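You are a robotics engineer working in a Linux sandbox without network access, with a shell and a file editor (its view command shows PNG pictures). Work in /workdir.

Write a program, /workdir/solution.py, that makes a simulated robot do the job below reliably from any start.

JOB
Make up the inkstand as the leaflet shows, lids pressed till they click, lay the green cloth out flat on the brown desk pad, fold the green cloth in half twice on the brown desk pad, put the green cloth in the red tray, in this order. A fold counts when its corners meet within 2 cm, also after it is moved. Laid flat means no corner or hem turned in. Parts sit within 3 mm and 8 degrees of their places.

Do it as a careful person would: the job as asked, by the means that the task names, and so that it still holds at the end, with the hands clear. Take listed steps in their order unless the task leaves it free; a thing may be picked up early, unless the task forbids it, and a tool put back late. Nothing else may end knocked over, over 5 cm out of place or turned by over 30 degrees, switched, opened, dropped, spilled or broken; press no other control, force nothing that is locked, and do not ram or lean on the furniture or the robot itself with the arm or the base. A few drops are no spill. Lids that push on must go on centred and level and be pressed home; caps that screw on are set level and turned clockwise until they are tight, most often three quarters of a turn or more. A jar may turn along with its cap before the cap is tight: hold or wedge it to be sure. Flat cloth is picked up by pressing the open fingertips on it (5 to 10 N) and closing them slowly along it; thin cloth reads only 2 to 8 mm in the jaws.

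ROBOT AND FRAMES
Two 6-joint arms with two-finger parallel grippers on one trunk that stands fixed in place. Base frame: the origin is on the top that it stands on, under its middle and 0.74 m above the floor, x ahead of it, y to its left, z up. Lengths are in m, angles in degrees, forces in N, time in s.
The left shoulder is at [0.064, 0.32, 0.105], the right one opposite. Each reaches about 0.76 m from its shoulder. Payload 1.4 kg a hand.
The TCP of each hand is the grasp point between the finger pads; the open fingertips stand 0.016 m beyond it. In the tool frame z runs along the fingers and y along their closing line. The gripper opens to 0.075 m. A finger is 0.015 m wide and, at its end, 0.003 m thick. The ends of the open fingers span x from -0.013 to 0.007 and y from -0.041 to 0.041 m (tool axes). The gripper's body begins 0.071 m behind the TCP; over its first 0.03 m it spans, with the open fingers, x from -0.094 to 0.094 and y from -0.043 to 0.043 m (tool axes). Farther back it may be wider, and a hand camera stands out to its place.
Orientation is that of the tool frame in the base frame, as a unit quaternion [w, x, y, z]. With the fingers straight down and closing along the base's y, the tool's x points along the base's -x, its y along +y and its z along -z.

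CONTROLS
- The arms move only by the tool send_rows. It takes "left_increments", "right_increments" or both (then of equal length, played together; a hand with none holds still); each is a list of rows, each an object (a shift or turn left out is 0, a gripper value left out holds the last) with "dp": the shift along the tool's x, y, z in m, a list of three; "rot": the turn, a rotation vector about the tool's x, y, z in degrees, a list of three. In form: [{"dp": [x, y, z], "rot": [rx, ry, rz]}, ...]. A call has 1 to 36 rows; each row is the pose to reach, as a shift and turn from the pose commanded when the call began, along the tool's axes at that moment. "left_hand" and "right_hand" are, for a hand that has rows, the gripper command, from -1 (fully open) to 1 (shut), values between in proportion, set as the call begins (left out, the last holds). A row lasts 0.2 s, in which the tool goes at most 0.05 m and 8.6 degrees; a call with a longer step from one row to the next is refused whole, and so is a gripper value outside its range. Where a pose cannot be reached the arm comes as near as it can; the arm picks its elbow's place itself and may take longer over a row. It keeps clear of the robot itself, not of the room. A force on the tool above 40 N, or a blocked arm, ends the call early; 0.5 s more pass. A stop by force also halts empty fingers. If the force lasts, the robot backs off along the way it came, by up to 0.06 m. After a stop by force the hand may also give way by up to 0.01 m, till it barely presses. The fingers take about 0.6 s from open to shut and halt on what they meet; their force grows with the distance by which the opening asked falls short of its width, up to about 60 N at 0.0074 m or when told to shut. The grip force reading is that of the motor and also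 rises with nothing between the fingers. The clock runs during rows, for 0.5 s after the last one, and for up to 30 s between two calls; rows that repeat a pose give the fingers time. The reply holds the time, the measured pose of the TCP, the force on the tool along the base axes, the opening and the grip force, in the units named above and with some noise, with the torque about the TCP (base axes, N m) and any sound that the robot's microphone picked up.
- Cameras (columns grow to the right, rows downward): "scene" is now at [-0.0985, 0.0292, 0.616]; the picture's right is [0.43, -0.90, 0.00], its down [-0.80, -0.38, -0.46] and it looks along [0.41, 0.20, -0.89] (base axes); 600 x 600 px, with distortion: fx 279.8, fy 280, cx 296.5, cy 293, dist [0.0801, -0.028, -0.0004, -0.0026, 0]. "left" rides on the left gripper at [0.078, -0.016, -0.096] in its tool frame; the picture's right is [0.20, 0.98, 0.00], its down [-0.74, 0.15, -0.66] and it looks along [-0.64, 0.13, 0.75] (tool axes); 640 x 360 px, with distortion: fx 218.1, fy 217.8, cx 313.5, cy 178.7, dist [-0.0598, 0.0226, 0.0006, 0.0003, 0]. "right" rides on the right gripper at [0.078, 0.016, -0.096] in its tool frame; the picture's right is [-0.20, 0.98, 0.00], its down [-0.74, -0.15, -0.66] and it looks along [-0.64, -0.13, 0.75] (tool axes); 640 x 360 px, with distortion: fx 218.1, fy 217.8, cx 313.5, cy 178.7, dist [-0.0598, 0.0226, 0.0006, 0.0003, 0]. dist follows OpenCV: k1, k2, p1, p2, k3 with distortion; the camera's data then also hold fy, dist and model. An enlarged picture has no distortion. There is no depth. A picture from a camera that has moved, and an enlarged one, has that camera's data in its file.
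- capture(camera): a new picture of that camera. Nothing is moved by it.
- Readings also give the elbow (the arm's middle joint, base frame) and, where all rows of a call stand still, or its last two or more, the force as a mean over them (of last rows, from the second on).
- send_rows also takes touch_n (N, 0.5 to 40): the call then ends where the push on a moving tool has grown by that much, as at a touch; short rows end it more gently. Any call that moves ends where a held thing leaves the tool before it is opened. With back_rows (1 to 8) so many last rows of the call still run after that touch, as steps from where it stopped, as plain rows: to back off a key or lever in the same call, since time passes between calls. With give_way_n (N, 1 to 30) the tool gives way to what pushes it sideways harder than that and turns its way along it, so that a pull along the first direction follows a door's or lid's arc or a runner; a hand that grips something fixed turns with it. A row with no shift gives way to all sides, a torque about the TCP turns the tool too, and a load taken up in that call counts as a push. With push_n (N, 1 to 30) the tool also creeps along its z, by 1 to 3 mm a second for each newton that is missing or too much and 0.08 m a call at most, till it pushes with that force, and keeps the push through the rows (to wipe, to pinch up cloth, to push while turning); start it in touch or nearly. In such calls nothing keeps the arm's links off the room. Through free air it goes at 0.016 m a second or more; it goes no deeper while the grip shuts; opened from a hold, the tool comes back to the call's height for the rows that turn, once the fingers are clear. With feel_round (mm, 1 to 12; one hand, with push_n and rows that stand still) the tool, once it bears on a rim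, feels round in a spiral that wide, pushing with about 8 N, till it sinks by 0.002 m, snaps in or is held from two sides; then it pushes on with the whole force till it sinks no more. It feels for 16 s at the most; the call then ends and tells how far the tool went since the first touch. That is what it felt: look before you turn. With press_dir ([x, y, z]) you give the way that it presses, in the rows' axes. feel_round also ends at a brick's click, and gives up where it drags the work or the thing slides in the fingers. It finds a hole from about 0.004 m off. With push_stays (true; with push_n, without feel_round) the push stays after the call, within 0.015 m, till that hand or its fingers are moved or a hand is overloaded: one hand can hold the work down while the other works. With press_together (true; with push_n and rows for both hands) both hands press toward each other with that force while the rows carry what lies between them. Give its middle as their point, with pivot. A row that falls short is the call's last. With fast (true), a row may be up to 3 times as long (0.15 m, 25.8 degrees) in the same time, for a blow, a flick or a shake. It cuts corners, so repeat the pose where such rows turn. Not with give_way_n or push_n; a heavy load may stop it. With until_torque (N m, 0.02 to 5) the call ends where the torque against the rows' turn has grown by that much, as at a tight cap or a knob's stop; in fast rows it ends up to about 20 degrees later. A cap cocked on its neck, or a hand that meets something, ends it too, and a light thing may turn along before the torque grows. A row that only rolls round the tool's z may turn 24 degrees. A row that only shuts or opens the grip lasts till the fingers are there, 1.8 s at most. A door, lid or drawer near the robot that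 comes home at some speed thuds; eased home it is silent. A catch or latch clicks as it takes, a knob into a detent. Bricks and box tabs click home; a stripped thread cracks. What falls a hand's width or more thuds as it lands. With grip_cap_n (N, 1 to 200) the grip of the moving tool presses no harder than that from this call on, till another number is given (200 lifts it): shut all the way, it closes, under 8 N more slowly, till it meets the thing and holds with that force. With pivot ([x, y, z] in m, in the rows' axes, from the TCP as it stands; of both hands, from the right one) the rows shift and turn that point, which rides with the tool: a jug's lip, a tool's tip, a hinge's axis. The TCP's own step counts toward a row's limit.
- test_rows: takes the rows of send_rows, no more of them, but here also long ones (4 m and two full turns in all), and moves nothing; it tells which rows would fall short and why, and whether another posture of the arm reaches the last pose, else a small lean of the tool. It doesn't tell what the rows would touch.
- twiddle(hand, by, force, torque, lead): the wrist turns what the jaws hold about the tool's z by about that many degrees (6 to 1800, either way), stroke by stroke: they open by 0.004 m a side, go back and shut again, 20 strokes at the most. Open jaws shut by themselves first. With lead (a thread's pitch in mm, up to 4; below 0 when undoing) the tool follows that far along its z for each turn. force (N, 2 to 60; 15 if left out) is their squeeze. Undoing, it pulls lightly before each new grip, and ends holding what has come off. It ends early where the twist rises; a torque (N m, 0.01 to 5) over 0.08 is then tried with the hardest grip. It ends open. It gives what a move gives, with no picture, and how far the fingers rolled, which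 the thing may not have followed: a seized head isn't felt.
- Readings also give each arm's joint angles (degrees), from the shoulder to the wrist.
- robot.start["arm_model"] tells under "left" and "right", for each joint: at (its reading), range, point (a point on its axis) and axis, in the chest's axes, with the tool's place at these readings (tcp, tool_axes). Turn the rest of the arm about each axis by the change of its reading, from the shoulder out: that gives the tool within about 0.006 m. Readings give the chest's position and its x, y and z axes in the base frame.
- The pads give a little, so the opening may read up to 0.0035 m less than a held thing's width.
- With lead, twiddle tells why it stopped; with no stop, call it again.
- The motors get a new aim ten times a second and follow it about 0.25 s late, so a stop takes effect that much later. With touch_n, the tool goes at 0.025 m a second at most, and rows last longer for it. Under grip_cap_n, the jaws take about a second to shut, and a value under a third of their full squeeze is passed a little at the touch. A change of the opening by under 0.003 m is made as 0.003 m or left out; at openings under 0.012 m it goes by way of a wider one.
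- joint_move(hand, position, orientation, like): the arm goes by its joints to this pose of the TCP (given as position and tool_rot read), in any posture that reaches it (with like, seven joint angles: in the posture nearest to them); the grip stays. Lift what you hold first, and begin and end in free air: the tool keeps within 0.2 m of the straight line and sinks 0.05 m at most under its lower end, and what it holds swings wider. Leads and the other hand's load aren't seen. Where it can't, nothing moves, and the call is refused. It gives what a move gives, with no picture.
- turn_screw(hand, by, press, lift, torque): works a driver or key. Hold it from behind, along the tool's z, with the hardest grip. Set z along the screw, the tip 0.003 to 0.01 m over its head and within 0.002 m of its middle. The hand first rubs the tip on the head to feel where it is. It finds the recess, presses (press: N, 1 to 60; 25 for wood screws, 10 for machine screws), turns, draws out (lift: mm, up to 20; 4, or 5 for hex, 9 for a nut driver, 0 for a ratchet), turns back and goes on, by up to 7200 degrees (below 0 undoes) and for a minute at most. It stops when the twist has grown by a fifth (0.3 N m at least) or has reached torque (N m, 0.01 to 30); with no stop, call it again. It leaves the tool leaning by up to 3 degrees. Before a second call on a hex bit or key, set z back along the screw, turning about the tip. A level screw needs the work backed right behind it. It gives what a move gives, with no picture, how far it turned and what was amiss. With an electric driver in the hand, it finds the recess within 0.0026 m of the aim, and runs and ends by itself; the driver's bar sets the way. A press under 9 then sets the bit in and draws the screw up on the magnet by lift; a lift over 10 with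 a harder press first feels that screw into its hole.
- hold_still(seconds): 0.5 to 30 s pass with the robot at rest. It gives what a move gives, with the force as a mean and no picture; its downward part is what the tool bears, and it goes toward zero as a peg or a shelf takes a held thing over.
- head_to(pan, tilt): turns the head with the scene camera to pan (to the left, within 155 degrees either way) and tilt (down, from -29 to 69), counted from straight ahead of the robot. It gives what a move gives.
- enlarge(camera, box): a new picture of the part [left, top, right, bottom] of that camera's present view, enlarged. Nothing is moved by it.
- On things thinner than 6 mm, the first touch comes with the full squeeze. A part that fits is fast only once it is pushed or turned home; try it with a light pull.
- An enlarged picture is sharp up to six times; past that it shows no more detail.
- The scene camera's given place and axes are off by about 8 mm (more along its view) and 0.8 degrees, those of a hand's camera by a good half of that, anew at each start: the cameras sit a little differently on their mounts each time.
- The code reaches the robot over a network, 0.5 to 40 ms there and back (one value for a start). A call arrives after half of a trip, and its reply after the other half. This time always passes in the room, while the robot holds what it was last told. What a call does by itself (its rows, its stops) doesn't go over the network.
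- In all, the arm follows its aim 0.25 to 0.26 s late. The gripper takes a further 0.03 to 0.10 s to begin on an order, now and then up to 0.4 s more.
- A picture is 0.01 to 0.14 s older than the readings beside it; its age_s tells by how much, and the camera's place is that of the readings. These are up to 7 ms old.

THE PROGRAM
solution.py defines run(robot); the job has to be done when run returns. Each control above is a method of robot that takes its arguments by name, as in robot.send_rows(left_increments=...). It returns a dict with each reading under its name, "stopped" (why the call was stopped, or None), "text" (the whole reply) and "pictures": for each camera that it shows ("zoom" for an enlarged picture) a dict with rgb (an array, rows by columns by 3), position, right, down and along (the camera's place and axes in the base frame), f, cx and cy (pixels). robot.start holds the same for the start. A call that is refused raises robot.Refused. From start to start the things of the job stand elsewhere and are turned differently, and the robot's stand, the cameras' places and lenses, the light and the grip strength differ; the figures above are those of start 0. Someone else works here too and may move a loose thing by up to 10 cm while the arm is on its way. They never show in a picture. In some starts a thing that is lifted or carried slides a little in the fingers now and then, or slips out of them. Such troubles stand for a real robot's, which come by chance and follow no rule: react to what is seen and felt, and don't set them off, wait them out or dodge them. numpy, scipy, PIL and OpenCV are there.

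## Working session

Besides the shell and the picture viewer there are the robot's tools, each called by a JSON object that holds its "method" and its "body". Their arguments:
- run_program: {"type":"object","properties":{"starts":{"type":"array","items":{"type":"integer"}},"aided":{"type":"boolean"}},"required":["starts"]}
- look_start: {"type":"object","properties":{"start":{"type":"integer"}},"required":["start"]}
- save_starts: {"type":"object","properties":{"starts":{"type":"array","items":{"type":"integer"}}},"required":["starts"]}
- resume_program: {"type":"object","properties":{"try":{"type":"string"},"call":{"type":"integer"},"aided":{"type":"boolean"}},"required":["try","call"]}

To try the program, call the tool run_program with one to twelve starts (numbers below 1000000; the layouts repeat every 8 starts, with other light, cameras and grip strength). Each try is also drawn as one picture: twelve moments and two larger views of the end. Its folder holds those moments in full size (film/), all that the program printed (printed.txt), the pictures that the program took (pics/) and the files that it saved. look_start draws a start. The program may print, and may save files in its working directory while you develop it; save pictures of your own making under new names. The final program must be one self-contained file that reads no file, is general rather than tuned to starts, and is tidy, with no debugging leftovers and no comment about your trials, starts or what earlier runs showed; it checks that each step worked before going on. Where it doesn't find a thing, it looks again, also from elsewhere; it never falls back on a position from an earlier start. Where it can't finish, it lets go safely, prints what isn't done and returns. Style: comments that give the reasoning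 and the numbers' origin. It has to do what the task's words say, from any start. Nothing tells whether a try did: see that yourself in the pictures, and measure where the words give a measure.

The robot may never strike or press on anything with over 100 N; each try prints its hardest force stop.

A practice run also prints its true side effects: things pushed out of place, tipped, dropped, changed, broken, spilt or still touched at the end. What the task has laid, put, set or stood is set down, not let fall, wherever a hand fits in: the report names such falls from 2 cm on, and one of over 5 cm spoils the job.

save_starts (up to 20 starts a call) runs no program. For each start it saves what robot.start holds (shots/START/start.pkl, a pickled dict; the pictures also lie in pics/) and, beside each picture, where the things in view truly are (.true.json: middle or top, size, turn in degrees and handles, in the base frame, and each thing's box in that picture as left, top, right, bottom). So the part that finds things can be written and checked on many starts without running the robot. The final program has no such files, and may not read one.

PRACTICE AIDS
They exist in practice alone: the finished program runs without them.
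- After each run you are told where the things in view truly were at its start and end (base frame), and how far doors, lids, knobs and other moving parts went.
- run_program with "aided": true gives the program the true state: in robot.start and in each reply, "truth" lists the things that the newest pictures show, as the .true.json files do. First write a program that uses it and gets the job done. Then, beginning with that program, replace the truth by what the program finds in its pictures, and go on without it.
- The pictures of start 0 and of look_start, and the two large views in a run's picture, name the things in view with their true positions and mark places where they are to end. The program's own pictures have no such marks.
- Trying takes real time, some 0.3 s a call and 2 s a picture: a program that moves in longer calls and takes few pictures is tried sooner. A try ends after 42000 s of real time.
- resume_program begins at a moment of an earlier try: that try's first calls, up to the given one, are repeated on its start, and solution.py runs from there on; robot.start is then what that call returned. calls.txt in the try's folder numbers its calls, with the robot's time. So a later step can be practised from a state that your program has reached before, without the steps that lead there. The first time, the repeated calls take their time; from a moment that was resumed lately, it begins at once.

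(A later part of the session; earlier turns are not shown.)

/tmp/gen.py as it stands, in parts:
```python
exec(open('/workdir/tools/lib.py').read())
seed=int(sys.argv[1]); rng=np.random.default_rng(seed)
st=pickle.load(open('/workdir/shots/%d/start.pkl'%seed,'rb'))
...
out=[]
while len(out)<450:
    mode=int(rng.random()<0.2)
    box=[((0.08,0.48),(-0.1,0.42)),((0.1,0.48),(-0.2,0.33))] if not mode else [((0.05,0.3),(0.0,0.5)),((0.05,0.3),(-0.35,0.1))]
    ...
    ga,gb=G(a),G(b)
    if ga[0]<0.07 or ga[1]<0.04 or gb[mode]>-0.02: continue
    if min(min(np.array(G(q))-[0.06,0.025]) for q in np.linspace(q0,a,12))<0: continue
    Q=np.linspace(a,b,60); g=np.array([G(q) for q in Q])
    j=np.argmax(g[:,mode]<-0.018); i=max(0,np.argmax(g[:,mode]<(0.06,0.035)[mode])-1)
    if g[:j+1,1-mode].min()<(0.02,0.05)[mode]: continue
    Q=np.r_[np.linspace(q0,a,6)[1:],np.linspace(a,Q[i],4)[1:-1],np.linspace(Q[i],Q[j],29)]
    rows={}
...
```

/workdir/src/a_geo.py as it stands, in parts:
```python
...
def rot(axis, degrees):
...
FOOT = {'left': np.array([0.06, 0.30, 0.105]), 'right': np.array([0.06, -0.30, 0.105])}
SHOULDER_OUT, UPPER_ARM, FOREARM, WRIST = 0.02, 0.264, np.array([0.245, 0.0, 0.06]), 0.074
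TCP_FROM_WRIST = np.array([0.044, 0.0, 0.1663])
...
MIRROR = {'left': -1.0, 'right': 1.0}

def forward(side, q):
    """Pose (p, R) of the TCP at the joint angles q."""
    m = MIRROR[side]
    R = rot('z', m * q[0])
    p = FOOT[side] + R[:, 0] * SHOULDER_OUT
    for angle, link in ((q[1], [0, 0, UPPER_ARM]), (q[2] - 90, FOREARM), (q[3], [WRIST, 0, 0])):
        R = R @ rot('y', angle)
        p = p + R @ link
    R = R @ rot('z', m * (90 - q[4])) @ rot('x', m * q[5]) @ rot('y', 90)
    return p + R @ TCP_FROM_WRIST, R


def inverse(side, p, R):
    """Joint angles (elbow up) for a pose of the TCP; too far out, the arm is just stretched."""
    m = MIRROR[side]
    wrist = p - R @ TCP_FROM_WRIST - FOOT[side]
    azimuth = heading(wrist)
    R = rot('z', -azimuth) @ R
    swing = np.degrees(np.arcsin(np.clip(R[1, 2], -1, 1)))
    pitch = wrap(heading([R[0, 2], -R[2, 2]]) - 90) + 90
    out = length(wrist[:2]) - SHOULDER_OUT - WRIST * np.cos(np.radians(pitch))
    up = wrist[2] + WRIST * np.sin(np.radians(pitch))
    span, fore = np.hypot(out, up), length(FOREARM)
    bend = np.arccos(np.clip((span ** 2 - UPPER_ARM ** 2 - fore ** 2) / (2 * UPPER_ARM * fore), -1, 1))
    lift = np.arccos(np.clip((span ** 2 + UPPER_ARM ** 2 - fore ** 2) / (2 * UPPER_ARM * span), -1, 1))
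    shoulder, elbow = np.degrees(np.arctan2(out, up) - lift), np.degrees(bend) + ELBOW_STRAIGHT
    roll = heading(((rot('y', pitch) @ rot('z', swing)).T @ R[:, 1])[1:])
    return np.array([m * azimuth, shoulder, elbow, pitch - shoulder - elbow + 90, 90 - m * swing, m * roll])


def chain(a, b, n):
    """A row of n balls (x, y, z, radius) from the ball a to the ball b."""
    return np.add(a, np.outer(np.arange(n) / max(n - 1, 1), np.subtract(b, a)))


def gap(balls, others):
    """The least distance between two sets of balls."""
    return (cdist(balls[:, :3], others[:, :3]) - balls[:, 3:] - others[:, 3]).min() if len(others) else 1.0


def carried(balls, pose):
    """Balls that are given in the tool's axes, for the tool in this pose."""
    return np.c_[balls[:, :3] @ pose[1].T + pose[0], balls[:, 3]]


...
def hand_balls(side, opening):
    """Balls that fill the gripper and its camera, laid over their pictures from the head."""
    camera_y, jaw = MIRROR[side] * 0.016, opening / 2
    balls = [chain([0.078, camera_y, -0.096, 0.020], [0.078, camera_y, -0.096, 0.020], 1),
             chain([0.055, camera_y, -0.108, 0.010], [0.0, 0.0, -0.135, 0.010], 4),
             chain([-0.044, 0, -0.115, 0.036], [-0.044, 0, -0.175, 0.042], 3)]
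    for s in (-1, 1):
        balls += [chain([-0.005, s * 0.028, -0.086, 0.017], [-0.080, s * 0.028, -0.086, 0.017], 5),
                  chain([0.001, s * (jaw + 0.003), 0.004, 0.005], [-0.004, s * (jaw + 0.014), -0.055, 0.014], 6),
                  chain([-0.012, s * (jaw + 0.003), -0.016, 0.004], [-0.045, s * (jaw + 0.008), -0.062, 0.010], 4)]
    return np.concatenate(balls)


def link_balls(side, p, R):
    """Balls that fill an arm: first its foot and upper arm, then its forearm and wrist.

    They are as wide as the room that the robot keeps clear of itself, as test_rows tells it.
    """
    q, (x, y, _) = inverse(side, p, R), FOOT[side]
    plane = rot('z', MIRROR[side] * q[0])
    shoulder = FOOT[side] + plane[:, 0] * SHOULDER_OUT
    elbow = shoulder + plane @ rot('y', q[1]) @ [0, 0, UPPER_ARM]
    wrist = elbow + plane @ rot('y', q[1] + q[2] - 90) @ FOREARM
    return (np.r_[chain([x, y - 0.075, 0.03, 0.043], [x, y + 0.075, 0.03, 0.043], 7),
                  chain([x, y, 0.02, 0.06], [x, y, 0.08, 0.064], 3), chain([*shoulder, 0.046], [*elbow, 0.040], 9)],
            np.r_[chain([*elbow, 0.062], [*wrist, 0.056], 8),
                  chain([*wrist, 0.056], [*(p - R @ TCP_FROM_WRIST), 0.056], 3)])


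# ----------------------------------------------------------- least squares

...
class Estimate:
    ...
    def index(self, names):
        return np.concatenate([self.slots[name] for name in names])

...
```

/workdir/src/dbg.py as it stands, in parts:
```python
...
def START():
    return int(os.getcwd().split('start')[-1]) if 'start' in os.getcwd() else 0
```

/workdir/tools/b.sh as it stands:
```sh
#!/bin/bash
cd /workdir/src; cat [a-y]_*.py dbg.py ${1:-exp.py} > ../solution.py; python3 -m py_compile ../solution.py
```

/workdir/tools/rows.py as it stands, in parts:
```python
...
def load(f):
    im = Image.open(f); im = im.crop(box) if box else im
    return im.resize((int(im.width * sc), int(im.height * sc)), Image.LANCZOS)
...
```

{"method": "run_program", "body": {"starts": [0,1,2,3,4,5], "aided": true}}

```text
start 0: the program ran to its end; ended at 2 s after 450 calls; force stops 0; side effects: none; picture: runs/070_start0/film.png
truly, at the start (base frame, m): inkstand base middle [0.11, 0.538, 0.015], turned 94.0 degrees; inkwell middle [0.278, 0.631, 0.027], turned 97.0 degrees; pen socket middle [0.375, 0.525, 0.022], turned 92.0 degrees; desk pen middle [0.355, 0.474, 0.066], turned 92.0 degrees; inkwell middle [0.35, 0.634, 0.027], turned 88.0 degrees; pen socket middle [0.259, 0.522, 0.022], turned 92.0 degrees; desk pen middle [0.283, 0.471, 0.066], turned 92.0 degrees; sand shaker middle [0.317, 0.524, 0.028], turned 92.0 degrees; inkwell lid middle [0.351, 0.574, 0.015], turned 92.0 degrees; inkwell lid middle [0.279, 0.571, 0.015], turned 92.0 degrees; green cloth middle [0.185, 0.217, 0.025], its own corners [[0.276, 0.157, 0.006], [0.256, 0.236, 0.001], [0.128, 0.3, 0.001], [0.152, 0.144, 0.001]], 18% lying open; brown desk pad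 top [0.2, 0.215, 0.0], turned 90.0 degrees; red tray inside top [0.235, -0.137, 0.005], turned 90.0 degrees; inkstand leaflet middle [-0.139, 0.569, 0.133], turned 78.0 degrees; red tray middle [0.235, -0.137, 0.011], turned 90.0 degrees; inkstand parts tray middle [0.316, 0.558, 0.019], turned 92.0 degrees
truly, at the end (base frame, m): inkstand base middle [0.11, 0.538, 0.015], turned 94.0 degrees; inkwell middle [0.278, 0.631, 0.027], turned 97.0 degrees; pen socket middle [0.375, 0.525, 0.022], turned 92.0 degrees; desk pen middle [0.355, 0.474, 0.066], turned 92.0 degrees; inkwell middle [0.35, 0.634, 0.027], turned 88.0 degrees; pen socket middle [0.259, 0.522, 0.022], turned 92.0 degrees; desk pen middle [0.283, 0.471, 0.066], turned 92.0 degrees; sand shaker middle [0.317, 0.524, 0.028], turned 92.0 degrees; inkwell lid middle [0.351, 0.574, 0.015], turned 92.0 degrees; inkwell lid middle [0.279, 0.571, 0.015], turned 92.0 degrees; green cloth middle [0.185, 0.217, 0.025], its own corners [[0.276, 0.157, 0.006], [0.256, 0.236, 0.001], [0.128, 0.3, 0.001], [0.152, 0.144, 0.001]], 18% lying open; brown desk pad top [0.2, 0.215, 0.0], turned 90.0 degrees; red tray inside top [0.235, -0.137, 0.005], turned 90.0 degrees; inkstand leaflet middle [-0.139, 0.569, 0.133], turned 78.0 degrees; red tray middle [0.235, -0.137, 0.011], turned 90.0 degrees; inkstand parts tray middle [0.316, 0.558, 0.019], turned 92.0 degrees

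start 1: the program ran to its end; ended at 7 s after 450 calls; force stops 0; side effects: none; picture: runs/070_start1/film.png
truly, at the start (base frame, m): inkstand base middle [0.113, 0.559, 0.015], turned 86.0 degrees; inkwell middle [0.294, 0.633, 0.027], turned 88.0 degrees; pen socket middle [0.374, 0.513, 0.022], turned 83.0 degrees; desk pen middle [0.346, 0.465, 0.066], turned 83.0 degrees; inkwell middle [0.366, 0.624, 0.027], turned 79.0 degrees; pen socket middle [0.26, 0.527, 0.022], turned 83.0 degrees; desk pen middle [0.273, 0.477, 0.066], turned 82.0 degrees; sand shaker middle [0.317, 0.52, 0.028], turned 83.0 degrees; inkwell lid middle [0.358, 0.564, 0.015], turned 83.0 degrees; inkwell lid middle [0.287, 0.573, 0.015], turned 83.0 degrees; green cloth middle [0.185, 0.217, 0.025], its own corners [[0.276, 0.157, 0.006], [0.256, 0.236, 0.001], [0.128, 0.3, 0.001], [0.152, 0.144, 0.001]], 18% lying open; brown desk pad top [0.2, 0.215, 0.0], turned 90.0 degrees; red tray inside top [0.264, -0.156, 0.005], turned 95.0 degrees; red tray middle [0.264, -0.156, 0.011], turned 95.0 degrees; inkstand parts tray middle [0.321, 0.554, 0.019], turned 83.0 degrees; inkstand leaflet middle [-0.153, 0.447, 0.133], turned 82.0 degrees
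truly, at the end (base frame, m): inkstand base middle [0.113, 0.559, 0.015], turned 86.0 degrees; inkwell middle [0.294, 0.633, 0.027], turned 88.0 degrees; pen socket middle [0.374, 0.513, 0.022], turned 83.0 degrees; desk pen middle [0.346, 0.465, 0.066], turned 83.0 degrees; inkwell middle [0.366, 0.624, 0.027], turned 79.0 degrees; pen socket middle [0.26, 0.527, 0.022], turned 83.0 degrees; desk pen middle [0.273, 0.477, 0.066], turned 82.0 degrees; sand shaker middle [0.317, 0.52, 0.028], turned 83.0 degrees; inkwell lid middle [0.358, 0.564, 0.015], turned 83.0 degrees; inkwell lid middle [0.287, 0.573, 0.015], turned 83.0 degrees; green cloth middle [0.185, 0.217, 0.025], its own corners [[0.276, 0.157, 0.006], [0.256, 0.236, 0.001], [0.128, 0.3, 0.001], [0.152, 0.144, 0.001]], 18% lying open; brown desk pad top [0.2, 0.215, 0.0], turned 90.0 degrees; red tray inside top [0.264, -0.156, 0.005], turned 95.0 degrees; red tray middle [0.264, -0.156, 0.011], turned 95.0 degrees; inkstand parts tray middle [0.321, 0.554, 0.019], turned 83.0 degrees; inkstand leaflet middle [-0.153, 0.447, 0.133], turned 82.0 degrees

start 2: the program ran to its end; ended at 14 s after 450 calls; force stops 0; side effects: none; picture: runs/070_start2/film.png
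truly, at the start (base frame, m): inkstand base middle [0.108, 0.549, 0.015], turned 91.0 degrees; inkwell middle [0.267, 0.623, 0.027], turned 97.0 degrees; pen socket middle [0.364, 0.516, 0.022], turned 92.0 degrees; desk pen middle [0.344, 0.465, 0.066], turned 92.0 degrees; inkwell middle [0.339, 0.625, 0.027], turned 88.0 degrees; pen socket middle [0.249, 0.513, 0.022], turned 92.0 degrees; desk pen middle [0.272, 0.463, 0.066], turned 92.0 degrees; sand shaker middle [0.307, 0.515, 0.028], turned 92.0 degrees; inkwell lid middle [0.341, 0.565, 0.015], turned 92.0 degrees; inkwell lid middle [0.269, 0.563, 0.015], turned 92.0 degrees; green cloth middle [0.185, 0.217, 0.025], its own corners [[0.276, 0.157, 0.006], [0.256, 0.236, 0.001], [0.128, 0.3, 0.001], [0.152, 0.144, 0.001]], 18% lying open; brown desk pad top [0.2, 0.215, 0.0], turned 90.0 degrees; red tray inside top [0.275, -0.128, 0.005], turned 69.0 degrees; red tray middle [0.275, -0.128, 0.011], turned 69.0 degrees; inkstand leaflet middle [-0.145, 0.495, 0.133], turned 89.0 degrees; inkstand parts tray middle [0.306, 0.549, 0.019], turned 92.0 degrees
truly, at the end (base frame, m): inkstand base middle [0.108, 0.549, 0.015], turned 91.0 degrees; inkwell middle [0.267, 0.623, 0.027], turned 97.0 degrees; pen socket middle [0.364, 0.516, 0.022], turned 92.0 degrees; desk pen middle [0.344, 0.465, 0.066], turned 92.0 degrees; inkwell middle [0.339, 0.625, 0.027], turned 88.0 degrees; pen socket middle [0.249, 0.513, 0.022], turned 92.0 degrees; desk pen middle [0.272, 0.463, 0.066], turned 92.0 degrees; sand shaker middle [0.307, 0.515, 0.028], turned 92.0 degrees; inkwell lid middle [0.341, 0.565, 0.015], turned 92.0 degrees; inkwell lid middle [0.269, 0.563, 0.015], turned 92.0 degrees; green cloth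 middle [0.185, 0.217, 0.025], its own corners [[0.276, 0.157, 0.006], [0.256, 0.236, 0.001], [0.128, 0.3, 0.001], [0.152, 0.144, 0.001]], 18% lying open; brown desk pad top [0.2, 0.215, 0.0], turned 90.0 degrees; red tray inside top [0.275, -0.128, 0.005], turned 69.0 degrees; red tray middle [0.275, -0.128, 0.011], turned 69.0 degrees; inkstand leaflet middle [-0.145, 0.495, 0.133], turned 89.0 degrees; inkstand parts tray middle [0.306, 0.549, 0.019], turned 92.0 degrees

start 3: the program ran to its end; ended at 9 s after 450 calls; force stops 0; side effects: none; picture: runs/070_start3/film.png
truly, at the start (base frame, m): inkstand base middle [0.092, 0.551, 0.015], turned 105.0 degrees; inkwell middle [0.281, 0.644, 0.027], turned 92.0 degrees; pen socket middle [0.368, 0.53, 0.022], turned 87.0 degrees; desk pen middle [0.344, 0.481, 0.066], turned 87.0 degrees; inkwell middle [0.353, 0.64, 0.027], turned 83.0 degrees; pen socket middle [0.253, 0.537, 0.022], turned 87.0 degrees; desk pen middle [0.272, 0.485, 0.066], turned 87.0 degrees; sand shaker middle [0.311, 0.534, 0.028], turned 87.0 degrees; inkwell lid middle [0.349, 0.581, 0.015], turned 87.0 degrees; inkwell lid middle [0.278, 0.584, 0.015], turned 87.0 degrees; green cloth middle [0.185, 0.217, 0.025], its own corners [[0.276, 0.157, 0.006], [0.256, 0.236, 0.001], [0.128, 0.3, 0.001], [0.152, 0.144, 0.001]], 18% lying open; brown desk pad top [0.2, 0.215, 0.0], turned 90.0 degrees; red tray inside top [0.245, -0.132, 0.005], turned 84.0 degrees; inkstand parts tray middle [0.313, 0.568, 0.019], turned 87.0 degrees; red tray middle [0.245, -0.132, 0.011], turned 84.0 degrees; inkstand leaflet middle [-0.14, 0.514, 0.133], turned 88.0 degrees
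truly, at the end (base frame, m): inkstand base middle [0.092, 0.551, 0.015], turned 105.0 degrees; inkwell middle [0.281, 0.644, 0.027], turned 92.0 degrees; pen socket middle [0.368, 0.53, 0.022], turned 87.0 degrees; desk pen middle [0.344, 0.481, 0.066], turned 87.0 degrees; inkwell middle [0.353, 0.64, 0.027], turned 83.0 degrees; pen socket middle [0.253, 0.537, 0.022], turned 87.0 degrees; desk pen middle [0.272, 0.485, 0.066], turned 87.0 degrees; sand shaker middle [0.311, 0.534, 0.028], turned 87.0 degrees; inkwell lid middle [0.349, 0.581, 0.015], turned 87.0 degrees; inkwell lid middle [0.278, 0.584, 0.015], turned 87.0 degrees; green cloth middle [0.185, 0.217, 0.025], its own corners [[0.276, 0.157, 0.006], [0.256, 0.236, 0.001], [0.128, 0.3, 0.001], [0.152, 0.144, 0.001]], 18% lying open; brown desk pad top [0.2, 0.215, 0.0], turned 90.0 degrees; red tray inside top [0.245, -0.132, 0.005], turned 84.0 degrees; inkstand parts tray middle [0.313, 0.568, 0.019], turned 87.0 degrees; red tray middle [0.245, -0.132, 0.011], turned 84.0 degrees; inkstand leaflet middle [-0.14, 0.514, 0.133], turned 88.0 degrees

start 4: the program ran to its end; ended at 4 s after 450 calls; force stops 0; side effects: none; picture: runs/070_start4/film.png
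truly, at the start (base frame, m): inkstand base middle [0.097, 0.565, 0.015], turned 79.0 degrees; inkwell middle [0.264, 0.61, 0.027], turned 95.0 degrees; pen socket middle [0.358, 0.501, 0.022], turned 90.0 degrees; desk pen middle [0.336, 0.45, 0.066], turned 90.0 degrees; inkwell middle [0.336, 0.61, 0.027], turned 86.0 degrees; pen socket middle [0.242, 0.501, 0.022], turned 90.0 degrees; desk pen middle [0.264, 0.45, 0.066], turned 90.0 degrees; sand shaker middle [0.3, 0.501, 0.028], turned 90.0 degrees; inkwell lid middle [0.336, 0.55, 0.015], turned 90.0 degrees; inkwell lid middle [0.264, 0.55, 0.015], turned 90.0 degrees; green cloth middle [0.185, 0.217, 0.025], its own corners [[0.276, 0.157, 0.006], [0.256, 0.236, 0.001], [0.128, 0.3, 0.001], [0.152, 0.144, 0.001]], 18% lying open; brown desk pad top [0.2, 0.215, 0.0], turned 90.0 degrees; red tray inside top [0.287, -0.12, 0.005], turned 97.0 degrees; red tray middle [0.287, -0.12, 0.011], turned 97.0 degrees; inkstand leaflet middle [-0.144, 0.504, 0.133], turned 88.0 degrees; inkstand parts tray middle [0.3, 0.535, 0.019], turned 90.0 degrees
truly, at the end (base frame, m): inkstand base middle [0.097, 0.565, 0.015], turned 79.0 degrees; inkwell middle [0.264, 0.61, 0.027], turned 95.0 degrees; pen socket middle [0.358, 0.501, 0.022], turned 90.0 degrees; desk pen middle [0.336, 0.45, 0.066], turned 90.0 degrees; inkwell middle [0.336, 0.61, 0.027], turned 86.0 degrees; pen socket middle [0.242, 0.501, 0.022], turned 90.0 degrees; desk pen middle [0.264, 0.45, 0.066], turned 90.0 degrees; sand shaker middle [0.3, 0.501, 0.028], turned 90.0 degrees; inkwell lid middle [0.336, 0.55, 0.015], turned 90.0 degrees; inkwell lid middle [0.264, 0.55, 0.015], turned 90.0 degrees; green cloth middle [0.185,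 0.217, 0.025], its own corners [[0.276, 0.157, 0.006], [0.256, 0.236, 0.001], [0.128, 0.3, 0.001], [0.152, 0.144, 0.001]], 18% lying open; brown desk pad top [0.2, 0.215, 0.0], turned 90.0 degrees; red tray inside top [0.287, -0.12, 0.005], turned 97.0 degrees; red tray middle [0.287, -0.12, 0.011], turned 97.0 degrees; inkstand leaflet middle [-0.144, 0.504, 0.133], turned 88.0 degrees; inkstand parts tray middle [0.3, 0.535, 0.019], turned 90.0 degrees

start 5: the program ran to its end; ended at 14 s after 450 calls; force stops 0; side effects: none; picture: runs/070_start5/film.png
truly, at the start (base frame, m): inkstand base middle [0.112, 0.537, 0.015], turned 93.0 degrees; inkwell middle [0.264, 0.61, 0.027], turned 95.0 degrees; pen socket middle [0.358, 0.501, 0.022], turned 90.0 degrees; desk pen middle [0.336, 0.45, 0.066], turned 90.0 degrees; inkwell middle [0.336, 0.61, 0.027], turned 86.0 degrees; pen socket middle [0.242, 0.501, 0.022], turned 90.0 degrees; desk pen middle [0.264, 0.45, 0.066], turned 90.0 degrees; sand shaker middle [0.3, 0.501, 0.028], turned 90.0 degrees; inkwell lid middle [0.336, 0.55, 0.015], turned 90.0 degrees; inkwell lid middle [0.264, 0.55, 0.015], turned 90.0 degrees; green cloth middle [0.185, 0.217, 0.025], its own corners [[0.276, 0.157, 0.006], [0.256, 0.236, 0.001], [0.128, 0.3, 0.001], [0.152, 0.144, 0.001]], 18% lying open; brown desk pad top [0.2, 0.215, 0.0], turned 90.0 degrees; red tray inside top [0.273, -0.152, 0.005], turned 83.0 degrees; inkstand parts tray middle [0.3, 0.535, 0.019], turned 90.0 degrees; red tray middle [0.273, -0.152, 0.011], turned 83.0 degrees; inkstand leaflet middle [-0.114, 0.584, 0.133], turned 88.0 degrees
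truly, at the end (base frame, m): inkstand base middle [0.112, 0.537, 0.015], turned 93.0 degrees; inkwell middle [0.264, 0.61, 0.027], turned 95.0 degrees; pen socket middle [0.358, 0.501, 0.022], turned 90.0 degrees; desk pen middle [0.336, 0.45, 0.066], turned 90.0 degrees; inkwell middle [0.336, 0.61, 0.027], turned 86.0 degrees; pen socket middle [0.242, 0.501, 0.022], turned 90.0 degrees; desk pen middle [0.264, 0.45, 0.066], turned 90.0 degrees; sand shaker middle [0.3, 0.501, 0.028], turned 90.0 degrees; inkwell lid middle [0.336, 0.55, 0.015], turned 90.0 degrees; inkwell lid middle [0.264, 0.55, 0.015], turned 90.0 degrees; green cloth middle [0.185, 0.217, 0.025], its own corners [[0.276, 0.157, 0.006], [0.256, 0.236, 0.001], [0.128, 0.3, 0.001], [0.152, 0.144, 0.001]], 18% lying open; brown desk pad top [0.2, 0.215, 0.0], turned 90.0 degrees; red tray inside top [0.273, -0.152, 0.005], turned 83.0 degrees; inkstand parts tray middle [0.3, 0.535, 0.019], turned 90.0 degrees; red tray middle [0.273, -0.152, 0.011], turned 83.0 degrees; inkstand leaflet middle [-0.114, 0.584, 0.133], turned 88.0 degrees
```

```bash
cd /workdir && cut -c1-700 runs/070_start0/log.txt | head -12; python3 - <<'E'
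import pickle,glob,re,collections
C=collections.Counter()
for f in glob.glob('/workdir/runs/070_*/probe.pkl'):
    for m,Q,t in pickle.load(open(f,'rb')):
        C[m,re.sub(r'[\d.]+(, [\d.]+)*','#',t)[:230]]+=1
for k,v in C.most_common(14): print(v,k)
E
```

```text
[0 0s] 1 right hand would fall short: row 31, 32, 33, 34, 35, 36 (row 31: the arm would meet the robot's body; short by 0.005 m and 1.0 degrees; no clear posture reaches the last pose from here; it does with the tool turned by [-26.0, 10.0, -11.0] degrees about the base axes)
[0 0s] 0 every row is in reach
[0 0s] 0 every row is in reach
[0 0s] 0 every row is in reach
[0 0s] 0 left hand would fall short: row 20 (row 20: the arm would meet the other arm; short by 0.004 m and 1.0 degrees; another posture of the arm reaches the last pose)
1511 (0, 'every row is in reach')
437 (0, 'left hand would fall short: row # (row #: the arm would meet the other arm; short by # m and # degrees; another posture of the arm reaches the last pose)')
227 (0, 'right hand would fall short: row # (row #: the arm would meet the other arm; short by # m and # degrees; another posture of the arm reaches the last pose)')
59 (1, "left hand would fall short: row # (row #: the arm would meet the robot's body; short by # m and # degrees; no clear posture reaches the last pose from here)")
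55 (1, "right hand would fall short: row # (row #: the arm would meet the robot's body; short by # m and # degrees; no clear posture reaches the last pose from here)")
54 (1, "left hand would fall short: row # (row #: the arm would meet the robot's body; short by # m and # degrees; no clear posture reaches the last pose from here; it does with the tool turned by [-#, -#] degrees about the base axes)")
51 (1, "right hand would fall short: row # (row #: the arm would meet the robot's body; short by # m and # degrees; no clear posture reaches the last pose from here; it does with the tool turned by [-#, -#] degrees about the base axes)")
40 (1, "left hand would fall short: row # (row #: the arm would meet the robot's body; short by # m and # degrees; no clear posture reaches the last pose from here; it does with the tool turned by [-#] degrees about the base axes)")
39 (1, "left hand would fall short: row # (row #: the arm would meet the robot's body; short by # m and # degrees; no clear posture reaches the last pose from here; it does with the tool turned by [#] degrees about the base axes)")
37 (0, 'left hand would fall short: row # (row #: the arm would meet the other arm; short by # m and # degrees; another posture of the arm reaches the last pose)\nright hand would fall short: row # (row #: the arm would meet the other arm;')
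32 (1, "right hand would fall short: row # (row #: the arm would meet the robot's body; short by # m and # degrees; no clear posture reaches the last pose from here; it does with the tool turned by [-#] degrees about the base axes)")
23 (1, "right hand would fall short: row # (row #: the arm would meet the robot's body; short by # m and # degrees; no clear posture reaches the last pose from here; it does with the tool turned by [-#, -#, -#] degrees about the base axes")
17 (1, "right hand would fall short: row # (row #: the arm would meet the robot's body; short by # m and # degrees; no clear posture reaches the last pose from here; it does with the tool turned by [#] degrees about the base axes)")
16 (1, "left hand would fall short: row # (row #: the arm would meet the robot's body; short by # m and # degrees; no clear posture reaches the last pose from here; it does with the tool turned by [-#, -#, -#] degrees about the base axes)")
```

```bash
cd /workdir && cat > /tmp/an.py <<'E'
exec(open('/workdir/tools/lib.py').read())
S=('left','right')
def parts(s,q,W=0.075):
    p=forward(s,q); return [carried(hand_balls(s,W),p),*link_balls(s,*p)]
st=pickle.load(open('/workdir/shots/0/start.pkl','rb'))
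def pose0(side):
    w,x,y,z=st[side+'_tool_rot']; return np.array(st[side+'_position']),Rotation.from_quat([x,y,z,w]).as_matrix()
q0=np.array([inverse(s,*pose0(s)) for s in S])
def GG(a,b):
    A,B=parts('left',a),parts('right',b); G=np.array([[gap(u,v) for v in B] for u in A]); i,j=np.unravel_index(G.argmin(),G.shape); return '%4.0f %s%s'%(G.min()*1000,'huf'[i],'huf'[j])
n=0
for m,Q,t in pickle.load(open('/workdir/runs/070_start0/probe.pkl','rb'))[:70]:
    if m: continue
    r=re.findall(r'(left|right) hand would fall short: row (\d+)',t)
    if not r: print('   none', GG(*Q[-1])); continue
    k=int(r[0][1])-1
    print(r, 'same',GG(*Q[k]),'prev',GG(*Q[k-1]),'start',GG(Q[k][0],q0[1]) if r[0][0]=='left' else GG(q0[0],Q[k][1]), 'end',GG(*Q[-1]))
E
python3 /tmp/an.py
```

```text
   none  -22 ff
   none  -22 fh
   none  -19 ff
[('left', '20')] same    2 fh prev    6 fh start  209 fh end  -49 fh
   none  -23 hh
[('left', '22')] same    9 hh prev   12 hh start  216 hu end  -19 ff
   none  -18 fh
   none  -22 ff
   none  -22 hh
   none  -27 fh
[('left', '34')] same  -14 ff prev  -11 ff start  279 hh end  -20 ff
   none  -22 hh
   none  -23 ff
[('left', '27')] same   -1 fh prev    2 fh start  364 uu end  -18 fh
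[('right', '31')] same   -8 ff prev   -5 ff start  293 uh end  -22 ff
   none  -22 fh
   none  -21 ff
   none  -21 ff
[('left', '35')] same  -19 hh prev  -16 hh start  354 hu end  -21 hh
   none  -23 hh
[('left', '8'), ('right', '8')] same   36 fh prev   60 fh start  175 hu end  -54 fh
[('left', '27')] same   19 fh prev   24 fh start  307 hh end  -21 fh
[('left', '28')] same   -4 hh prev   -1 hh start  289 hu end  -20 hh
   none  -24 hh
[('left', '23')] same   13 hf prev   16 hf start  364 uu end  -19 hf
   none  -20 ff
[('left', '21')] same   31 ff prev   34 ff start  285 ff end  -21 ff
   none  -20 ff
[('left', '26')] same  -22 hh prev  -24 hh start  355 hu end  -32 hh
[('left', '26')] same  -11 hh prev   -7 hh start  364 uu end  -25 hh
[('right', '31')] same   -8 fh prev   -5 fh start   77 uh end  -21 fh
   none  -23 ff
   none  -21 ff
[('left', '34')] same  -15 fh prev  -12 fh start  364 uu end  -19 fh
   none  -20 ff
   none  -23 fh
   none  -26 hh
   none  -51 hf
   none  -21 fh
   none  -24 hh
[('left', '25')] same   -3 hh prev    0 hh start  223 fh end  -26 hh
[('left', '21'), ('right', '22')] same   11 hh prev   14 hh start  300 hh end  -41 hf
   none  -25 fh
   none  -24 hh
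   none  -28 ff
   none  -25 hh
   none  -21 hh
   none  -20 hh
   none  -23 ff
   none  -23 hf
[('left', '28')] same    4 hf prev    5 hf start  205 hf end  -20 hf
[('right', '8')] same   35 hf prev   70 hf start  203 uh end  -21 hh
   none  -33 hh
   none  -20 ff
   none  -23 fh
   none  -21 ff
   none  -23 ff
   none  -22 fh
```

```bash
cd /workdir && sed -i 's/while len(out)<450/while len(out)<1800/; s/gb\[mode\]>-0.02/gb[mode]>(-0.062,-0.02)[mode]/; s/g\[:,mode\]<-0.018/g[:,mode]<(-0.06,-0.018)[mode]/; s/(0.06,0.035)\[mode\]/(0.05,0.035)[mode]/; s/rng.random()<0.2)/rng.random()<0.12)/; s/default_rng(seed)/default_rng(seed+50)/' /tmp/gen.py && for s in 0 1; do OMP_NUM_THREADS=1 python3 /tmp/gen.py $s & done; wait; cat > src/exp_probe.txt <<'E'
def main(robot):
    out = []
    if START() == 1: robot.send_rows(left_increments=[{}], right_increments=[{}], left_hand=1, right_hand=1)
    for mode, Q, rows in pickle.load(open('/workdir/tools/probe%d.pkl' % START(), 'rb')):
        try: text = robot.test_rows(**rows)['text']
        except robot.Refused as e: text = 'REFUSED ' + str(e)
        out.append((mode, Q, text))
    pickle.dump(out, open('probe.pkl', 'wb'))
E
tools/b.sh exp_probe.txt; python3 -c "import torch" ; python3 -c "import jax"; python3 -c "import numba"
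```

```text
Traceback (most recent call last):
  File "<string>", line 1, in <module>
    import torch
ModuleNotFoundError: No module named 'torch'
Traceback (most recent call last):
  File "<string>", line 1, in <module>
    import jax
ModuleNotFoundError: No module named 'jax'
Traceback (most recent call last):
  File "<string>", line 1, in <module>
    import numba
ModuleNotFoundError: No module named 'numba'
```

{"method": "run_program", "body": {"starts": [0,1], "aided": true}}

```text
start 0: the program ran to its end; ended at 8 s after 1800 calls; force stops 0; side effects: none; picture: runs/071_start0/film.png
truly, at the start (base frame, m): inkstand base middle [0.11, 0.538, 0.015], turned 94.0 degrees; inkwell middle [0.278, 0.631, 0.027], turned 97.0 degrees; pen socket middle [0.375, 0.525, 0.022], turned 92.0 degrees; desk pen middle [0.355, 0.474, 0.066], turned 92.0 degrees; inkwell middle [0.35, 0.634, 0.027], turned 88.0 degrees; pen socket middle [0.259, 0.522, 0.022], turned 92.0 degrees; desk pen middle [0.283, 0.471, 0.066], turned 92.0 degrees; sand shaker middle [0.317, 0.524, 0.028], turned 92.0 degrees; inkwell lid middle [0.351, 0.574, 0.015], turned 92.0 degrees; inkwell lid middle [0.279, 0.571, 0.015], turned 92.0 degrees; green cloth middle [0.185, 0.217, 0.025], its own corners [[0.276, 0.157, 0.006], [0.256, 0.236, 0.001], [0.128, 0.3, 0.001], [0.152, 0.144, 0.001]], 18% lying open; brown desk pad top [0.2, 0.215, 0.0], turned 90.0 degrees; red tray inside top [0.235, -0.137, 0.005], turned 90.0 degrees; inkstand leaflet middle [-0.139, 0.569, 0.133], turned 78.0 degrees; red tray middle [0.235, -0.137, 0.011], turned 90.0 degrees; inkstand parts tray middle [0.316, 0.558, 0.019], turned 92.0 degrees
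truly, at the end (base frame, m): inkstand base middle [0.11, 0.538, 0.015], turned 94.0 degrees; inkwell middle [0.278, 0.631, 0.027], turned 97.0 degrees; pen socket middle [0.375, 0.525, 0.022], turned 92.0 degrees; desk pen middle [0.355, 0.474, 0.066], turned 92.0 degrees; inkwell middle [0.35, 0.634, 0.027], turned 88.0 degrees; pen socket middle [0.259, 0.522, 0.022], turned 92.0 degrees; desk pen middle [0.283, 0.471, 0.066], turned 92.0 degrees; sand shaker middle [0.317, 0.524, 0.028], turned 92.0 degrees; inkwell lid middle [0.351, 0.574, 0.015], turned 92.0 degrees; inkwell lid middle [0.279, 0.571, 0.015], turned 92.0 degrees; green cloth middle [0.185, 0.217, 0.025], its own corners [[0.276, 0.157, 0.006], [0.256, 0.236, 0.001], [0.128, 0.3, 0.001], [0.152, 0.144, 0.001]], 18% lying open; brown desk pad top [0.2, 0.215, 0.0], turned 90.0 degrees; red tray inside top [0.235, -0.137, 0.005], turned 90.0 degrees; inkstand leaflet middle [-0.139, 0.569, 0.133], turned 78.0 degrees; red tray middle [0.235, -0.137, 0.011], turned 90.0 degrees; inkstand parts tray middle [0.316, 0.558, 0.019], turned 92.0 degrees

start 1: the program ran to its end; ended at 28 s after 1801 calls; force stops 0; side effects: none; picture: runs/071_start1/film.png
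truly, at the start (base frame, m): inkstand base middle [0.113, 0.559, 0.015], turned 86.0 degrees; inkwell middle [0.294, 0.633, 0.027], turned 88.0 degrees; pen socket middle [0.374, 0.513, 0.022], turned 83.0 degrees; desk pen middle [0.346, 0.465, 0.066], turned 83.0 degrees; inkwell middle [0.366, 0.624, 0.027], turned 79.0 degrees; pen socket middle [0.26, 0.527, 0.022], turned 83.0 degrees; desk pen middle [0.273, 0.477, 0.066], turned 82.0 degrees; sand shaker middle [0.317, 0.52, 0.028], turned 83.0 degrees; inkwell lid middle [0.358, 0.564, 0.015], turned 83.0 degrees; inkwell lid middle [0.287, 0.573, 0.015], turned 83.0 degrees; green cloth middle [0.185, 0.217, 0.025], its own corners [[0.276, 0.157, 0.006], [0.256, 0.236, 0.001], [0.128, 0.3, 0.001], [0.152, 0.144, 0.001]], 18% lying open; brown desk pad top [0.2, 0.215, 0.0], turned 90.0 degrees; red tray inside top [0.264, -0.156, 0.005], turned 95.0 degrees; red tray middle [0.264, -0.156, 0.011], turned 95.0 degrees; inkstand parts tray middle [0.321, 0.554, 0.019], turned 83.0 degrees; inkstand leaflet middle [-0.153, 0.447, 0.133], turned 82.0 degrees
truly, at the end (base frame, m): inkstand base middle [0.113, 0.559, 0.015], turned 86.0 degrees; inkwell middle [0.294, 0.633, 0.027], turned 88.0 degrees; pen socket middle [0.374, 0.513, 0.022], turned 83.0 degrees; desk pen middle [0.346, 0.465, 0.066], turned 83.0 degrees; inkwell middle [0.366, 0.624, 0.027], turned 79.0 degrees; pen socket middle [0.26, 0.527, 0.022], turned 83.0 degrees; desk pen middle [0.273, 0.477, 0.066], turned 82.0 degrees; sand shaker middle [0.317, 0.52, 0.028], turned 83.0 degrees; inkwell lid middle [0.358, 0.564, 0.015], turned 83.0 degrees; inkwell lid middle [0.287, 0.573, 0.015], turned 83.0 degrees; green cloth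 middle [0.185, 0.217, 0.025], its own corners [[0.276, 0.157, 0.006], [0.256, 0.236, 0.001], [0.128, 0.3, 0.001], [0.152, 0.144, 0.001]], 18% lying open; brown desk pad top [0.2, 0.215, 0.0], turned 90.0 degrees; red tray inside top [0.264, -0.156, 0.005], turned 95.0 degrees; red tray middle [0.264, -0.156, 0.011], turned 95.0 degrees; inkstand parts tray middle [0.321, 0.554, 0.019], turned 83.0 degrees; inkstand leaflet middle [-0.153, 0.447, 0.133], turned 82.0 degrees
```

```bash
cd /workdir && cat > tools/selffit.py <<'E'
exec(open('/workdir/tools/lib.py').read())
S=('left','right')
def frames(side,q):
    m=MIRROR[side]; F=[(FOOT[side],np.eye(3))]
    R=rot('z',m*q[0]); p=FOOT[side]+R[:,0]*SHOULDER_OUT; F.append((p,R))
    for angle,link in ((q[1],[0,0,UPPER_ARM]),(q[2]-90,FOREARM),(q[3],[WRIST,0,0])):
        R=R@rot('y',angle); F.append((p,R)); p=p+R@link
    R=R@rot('z',m*(90-q[4])); F.append((p,R)); R=R@rot('x',m*q[5])@rot('y',90); F.append((p+R@TCP_FROM_WRIST,R))
    return np.array([np.c_[R,p] for p,R in F])
if __name__=='__main__' and len(sys.argv)==1:
    D=[]
    for f in sorted(glob.glob('/workdir/runs/07[0-2]_*/probe.pkl')):
        W=0.0 if '071_start1' in f or '072_start1' in f else 0.075
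        for m,Q,t in pickle.load(open(f,'rb')):
            r=sorted((int(k),s,why) for s,k,why in re.findall(r'(left|right) hand would fall short: [^(]*\(row (\d+): ([^;]*)',t))
            if not r: D.append((m,0,W,Q[-1],Q[-8],'')); continue
            k,s,why=r[0]
            if k<9 or ('other arm' in why)==bool(m) or 'meet' not in why: continue
            D.append((m,1,W,(Q[k-1]+Q[k-2])/2,Q[k-2],s))
    F=np.array([[frames(s,q) for s,q in zip(S,d[3])] for d in D])
    pickle.dump((D,F),open('/tmp/self.pkl','wb'))
    import collections; print(collections.Counter((d[0],d[1],d[2]) for d in D))
E
python3 tools/selffit.py; cat > /tmp/fit.py <<'E'
import pickle,sys,numpy as np
np.set_printoptions(precision=3,suppress=True,linewidth=200)
D,F=pickle.load(open('/tmp/self.pkl','rb'))
mirror=float(sys.argv[1])
sel=np.array([d[0]==0 for d in D]); F=F[sel].astype(np.float32); hit=np.array([d[1] for d in D])[sel]>0; W=np.array([d[2] for d in D])[sel]
rng=np.random.default_rng(int(sys.argv[2]))
# link, a, b, n, jaw, mirrored
rods=[(2,[0,0,0,.046],[0,0,.264,.04],8,0,mirror),
(3,[0,0,0,.045],[0.05,0,.06,.04],3,0,mirror),(3,[0.05,0,.06,.035],[.22,0,.06,.035],7,0,mirror),(3,[0,-.02,0,.04],[0,.02,0,.04],2,0,mirror),
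(4,[0,-.02,0,.04],[0,.02,0,.04],2,0,mirror),(4,[0.0,0,0,.04],[.074,0,0.04,.035],3,0,mirror),(4,[.074,0,-.02,.04],[.074,0,.05,.04],3,0,mirror),
(6,[-.044,0,-.115,.036],[-.044,0,-.175,.042],3,0,-1),(6,[.078,.016,-.096,.025],[0,0,-.135,.012],4,0,-1),
(6,[0,.028,-.086,.017],[-.08,.028,-.086,.017],4,0,1),(6,[0,-.028,-.086,.017],[-.08,-.028,-.086,.017],4,0,1)]
for s in (-1,1): rods+=[(6,[.001,s*.003,.004,.005],[-.004,s*.014,-.055,.014],4,s,1),(6,[-.012,s*.003,-.016,.004],[-.045,s*.008,-.062,.01],3,s,1)]
X=np.array([[r[1],r[2]] for r in rods],float).reshape(-1,4); X0=X.copy(); X[:,:3]+=rng.normal(0,.003,X[:,:3].shape)
M=np.concatenate([np.eye(len(X))[2*i]*(1-t[:,None])+np.eye(len(X))[2*i+1]*t[:,None] for i,r in enumerate(rods) for t in [np.linspace(0,1,r[3])]])
link=np.concatenate([[r[0]]*r[3] for r in rods]); jaw=np.concatenate([[r[4]]*r[3] for r in rods]); mir=np.concatenate([[r[5]]*r[3] for r in rods]); rid=np.concatenate([[i]*r[3] for i,r in enumerate(rods)])
def ev(X,I):
    B=M@X; P=[]
    for s in (0,1):
        loc=np.repeat(B[None,:,:3],len(I),0); loc[:,:,1]=loc[:,:,1]*(mir if s==0 else 1)+jaw*W[I,None]/2
        f=F[I,s][:,link]; P.append(np.einsum('nbij,nbj->nbi',f[...,:3],loc)+f[...,3])
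    d2=(P[0]**2).sum(-1)[:,:,None]+(P[1]**2).sum(-1)[:,None]-2*P[0]@P[1].transpose(0,2,1)
    G=(np.sqrt(np.maximum(d2,1e-9))-B[:,3,None]-B[:,3]).reshape(len(I),-1); k=G.argmin(1); a,b=np.divmod(k,len(B)); n=np.arange(len(I))
    u=P[0][n,a]-P[1][n,b]; u/=np.linalg.norm(u,axis=1)[:,None]
    J=np.zeros((len(I),len(B),4))
    ga=np.einsum('ni,nij->nj',u,F[I,0,link[a],:,:3]); ga[:,1]*=mir[a]
    J[n,a]+=np.c_[ga,-np.ones(len(I))]; J[n,b]+=np.c_[-np.einsum('ni,nij->nj',u,F[I,1,link[b],:,:3]),-np.ones(len(I))]
    return G[n,k],np.einsum('nbk,bx->nxk',J,M).reshape(len(I),-1),a,b
I=np.arange(len(F))
for it in range(60):
    g,J,a,b=ev(X,I); w=(hit|(g<0))/(1+(g/(0.02 if it<30 else 0.008))**2)
    H=J.T@(J*w[:,None])+np.eye(X.size)*0.6; X-=0.8*np.linalg.solve(H,J.T@(g*w)+0.03*(X-X0).ravel()).reshape(X.shape)
print('mirror',mirror,'pct',np.percentile(g[hit]*1000,[0.2,1,5,25,50,75,95,99,99.8]).round(1),'free',np.percentile(g[~hit]*1000,[0.2,1,5]).round(1))
for i,r in enumerate(rods): print(r[0],(X[2*i]*1000).round(),(X[2*i+1]*1000).round(),((rid[a]==i)&hit).sum()+((rid[b]==i)&hit).sum())
E
OMP_NUM_THREADS=1 python3 /tmp/fit.py 1 0 > /tmp/a.txt & OMP_NUM_THREADS=1 python3 /tmp/fit.py -1 0; wait; cat /tmp/a.txt
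```

```text
Counter({(0, 0, 0.075): 2267, (0, 1, 0.075): 1320, (1, 1, 0.075): 833, (0, 0, 0.0): 771, (0, 1, 0.0): 606, (1, 1, 0.0): 404, (1, 0, 0.075): 19, (1, 0, 0.0): 15})
mirror -1.0 pct [-14.  -11.5  -6.8  -1.4   2.    5.9  13.5  22.4  32.1] free [-12.8  -9.   -5. ]
2 [-30.  41. -30.  15.] [ 54.  21. 259.   7.] 64
3 [ 1.  1.  3. 11.] [39.  3. 61.  6.] 0
3 [-19.  67.  46.  13.] [226.  43.  22.   6.] 381
3 [ -2. -42.  -8.  21.] [37. 60.  3.  8.] 17
4 [-32. -58. -19.   6.] [-13.  50.   3.   4.] 122
4 [-39.   5.  47.   6.] [77. 46. 80.  9.] 635
4 [ 26.  75. -83.  -5.] [68.  8. 96. 12.] 786
6 [ -55.   25. -123.    3.] [ -41.   60. -195.    4.] 212
6 [ 106.   24. -101.   11.] [ -33.    7. -184.   -2.] 270
6 [  20.   49. -119.    0.] [-103.   36.  -86.    7.] 260
6 [  20.  -46. -119.    4.] [-117.  -41. -104.    7.] 397
6 [ 9.  0. 29.  6.] [  7. -22. -66.   5.] 159
6 [-43.  -2.   0.   5.] [-76. -35. -67.   7.] 282
6 [-2.  5. 38.  4.] [  1.  43. -82.   3.] 88
6 [-33.   4.  -4.   2.] [-69.  34. -54.   8.] 179
mirror 1.0 pct [-14.  -10.5  -6.6  -1.    2.7   6.7  15.4  25.4  34.6] free [-13.8  -9.1  -5.9]
2 [ 11. -25.  25.   6.] [ 45. -26. 255.   8.] 66
3 [ 34.  34. -26.   7.] [ 68. -66.  78.  13.] 39
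3 [-13.  47.  33.  12.] [225. -23.  19.   6.] 171
3 [ 52. -64.   3.  11.] [27. 88. 11. 20.] 35
4 [ -6. -41.  12.   6.] [-15.  56.   9.   6.] 167
4 [-37.   6.  59.   6.] [82. 42. 85.  7.] 399
4 [ 48.  16. -71.  -9.] [ 77.  -4. 104.  13.] 689
6 [ -52.   28. -116.    4.] [ -48.   43. -210.    7.] 347
6 [ 102.   23. -100.    9.] [ -30.   14. -171.    1.] 298
6 [  38.   55. -107.    2.] [-118.   31.  -84.    7.] 336
6 [  31.  -47. -109.    4.] [-122.  -35. -100.    8.] 492
6 [15. -3. 37.  5.] [  3. -30. -68.   5.] 183
6 [ -9.   3. -16.   3.] [-77. -44. -62.   8.] 294
6 [ 1. 13. 35.  5.] [ -4.  44. -65.   4.] 121
6 [-36.   6.  15.   7.] [-64.  38. -55.   6.] 215
```

```bash
cd /workdir && sed -i 's/sel=np.array(\[d\[0\]==0 for d in D\])/sel=np.array([d[0]==0 and d[1]==1 for d in D])/; s/w=(hit|(g<0))\/(1+(g\/(0.02 if it<30 else 0.008))\*\*2)/w=1\/(1+(np.minimum(g,0)\/(0.008 if it<30 else 0.005))**2)**2/; s/,.free.,np.percentile(g\[~hit\].*$/)/' /tmp/fit.py; OMP_NUM_THREADS=1 python3 /tmp/fit.py 1 0 > /tmp/a.txt & OMP_NUM_THREADS=1 python3 /tmp/fit.py -1 0; wait; cat /tmp/a.txt
```

```text
mirror -1.0 pct [-21.  -17.8 -12.6  -5.9  -2.2   0.5   4.    6.6   8.4]
2 [  5.   1. -20.  34.] [  1.   3. 267.  44.] 59
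3 [-4. -0.  4. 39.] [29. 23. 60. 59.] 66
3 [51. -4. 65. 34.] [202. -13.  58.  46.] 222
3 [  0. -20.   0.  40.] [-8. 25. 41. 63.] 17
4 [ 0. -8.  2. 37.] [ 1.  4.  2. 45.] 421
4 [-20.  12.  -5.  35.] [70. -6. 49. 32.] 87
4 [ 48.  20. -12.  13.] [68. -1. 64. 41.] 1758
6 [ -43.    1. -149.   28.] [ -48.   -5. -171.   35.] 178
6 [  88.   20. -108.   14.] [ -16.   20. -136.  -15.] 205
6 [  4.  40. -88.   2.] [-97.  35. -70.   7.] 149
6 [ 12. -38. -86.  -1.] [-96. -38. -73.  12.] 274
6 [-0. -3. 16.  3.] [  3. -27. -58.   6.] 110
6 [-7.  7. -8.  1.] [-70. -27. -59.   9.] 139
6 [1. 2. 9. 6.] [  3.  30. -59.   2.] 51
6 [-19.   9.  -8.   2.] [-78.  24. -55.   9.] 116
mirror 1.0 pct [-21.5 -17.2 -12.8  -6.6  -2.8   0.4   4.1   7.    9.4]
2 [  4.  -1. -19.  35.] [  1.  -4. 272.  42.] 51
3 [-3.  2. -9. 45.] [13.  0. 64. 84.] 74
3 [36. 11. 53. 35.] [215.  -0.  58.  38.] 198
3 [-16. -41.  39.  52.] [ 1. 20.  0. 41.] 14
4 [-6. -6. -2. 45.] [-4. 12. -5. 38.] 397
4 [ 3.  6. 10. 41.] [72.  1. 40. 28.] 114
4 [ 36.   6. -13.  31.] [69.  1. 64. 40.] 1651
6 [ -47.   -3. -155.   33.] [ -43.    5. -191.   27.] 242
6 [  88.   18. -106.   16.] [   0.   18. -131.   -6.] 244
6 [  5.  39. -90.   2.] [-93.  29. -69.   9.] 165
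6 [  0. -33. -88.   4.] [-99. -36. -79.  10.] 260
6 [ 1. -5. 16.  2.] [  4. -28. -59.   6.] 109
6 [-12.  -2.   1.  -3.] [-75. -24. -60.  11.] 168
6 [ 8. 12.  2.  0.] [ -2.  27. -61.   5.] 34
6 [-7.  7.  7.  3.] [-80.  24. -56.   8.] 131
```

```bash
cd /workdir && python3 - <<'E'
import re
s=open('src/a_geo.py').read()
a=s.index('def link_balls'); b=s.index('# ----------------------------------------------------------- least')
s=s[:a]+'''# Balls that fill the foot and the three links of an arm, each in its own axes. They are fitted
# to the poses at which test_rows finds that the robot would meet itself.
LINKS = [np.r_[chain([0, -0.075, -0.075, 0.043], [0, 0.075, -0.075, 0.043], 7),
               chain([0, 0, -0.085, 0.060], [0, 0, -0.025, 0.064], 3)],
         chain([0, 0, 0, 0.046], [0, 0, 0.268, 0.044], 9),
         np.r_[chain([0, 0, 0, 0.045], [0.030, 0, 0.060, 0.048], 3),
               chain([0.060, 0, 0.060, 0.038], [0.245, 0, 0.060, 0.044], 7)],
         np.r_[chain([0, 0, 0, 0.046], [0.070, 0, 0, 0.036], 3),
               chain([0.060, 0, 0.040, 0.040], [0.069, 0, 0.064, 0.040], 2)]]


def link_balls(side, p, R):
    """Balls that fill an arm: first its foot and upper arm, then its forearm and wrist."""
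    balls = [carried(shape, pose) for shape, pose in zip(LINKS, link_poses(side, inverse(side, p, R)))]
    return np.concatenate(balls[:2]), np.concatenate(balls[2:])


'''+s[b:]
a=s.index('def forward'); b=s.index('def inverse')
s=s[:a]+'''def link_poses(side, q):
    """Poses (p, R) of the foot, upper arm, forearm, wrist and TCP at the joint angles q."""
    m, poses = MIRROR[side], [(FOOT[side], np.eye(3))]
    R = rot('z', m * q[0])
    p = FOOT[side] + R[:, 0] * SHOULDER_OUT
    for angle, link in ((q[1], [0, 0, UPPER_ARM]), (q[2] - 90, FOREARM), (q[3], [WRIST, 0, 0])):
        R = R @ rot('y', angle)
        poses.append((p, R))
        p = p + R @ link
    R = R @ rot('z', m * (90 - q[4])) @ rot('x', m * q[5]) @ rot('y', 90)
    return poses + [(p + R @ TCP_FROM_WRIST, R)]


def forward(side, q):
    return link_poses(side, q)[-1]


'''+s[b:]
s=s.replace("chain([0.078, camera_y, -0.096, 0.020], [0.078, camera_y, -0.096, 0.020], 1)","chain([0.078, camera_y, -0.096, 0.020], [0.088, camera_y, -0.107, 0.015], 2)")
s=s.replace("""[-0.080, s * 0.028, -0.086, 0.017], 5),
""","""[-0.080, s * 0.028, -0.086, 0.017], 5),
                  chain([-0.075, s * 0.025, -0.060, 0.009], [-0.096, s * 0.035, -0.073, 0.009], 2),
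""")
open('src/a_geo.py','w').write(s)
E
sed -i 's/(-0.062,-0.02)/(-0.027,-0.03)/; s/(-0.06,-0.018)/(-0.025,-0.028)/; s/(0.05,0.035)\[mode\]/(0.04,0.035)[mode]/; s/rng.random()<0.12)/rng.random()<0.16)/; s/seed+50/seed+70/; s/np.linspace(Q\[i\],Q\[j\],29)/np.linspace(Q[i],Q[j],8)/' /tmp/gen.py && for s in 0 1; do OMP_NUM_THREADS=1 python3 /tmp/gen.py $s & done; wait; tools/b.sh exp_probe.txt
```

```text
(no output)
```

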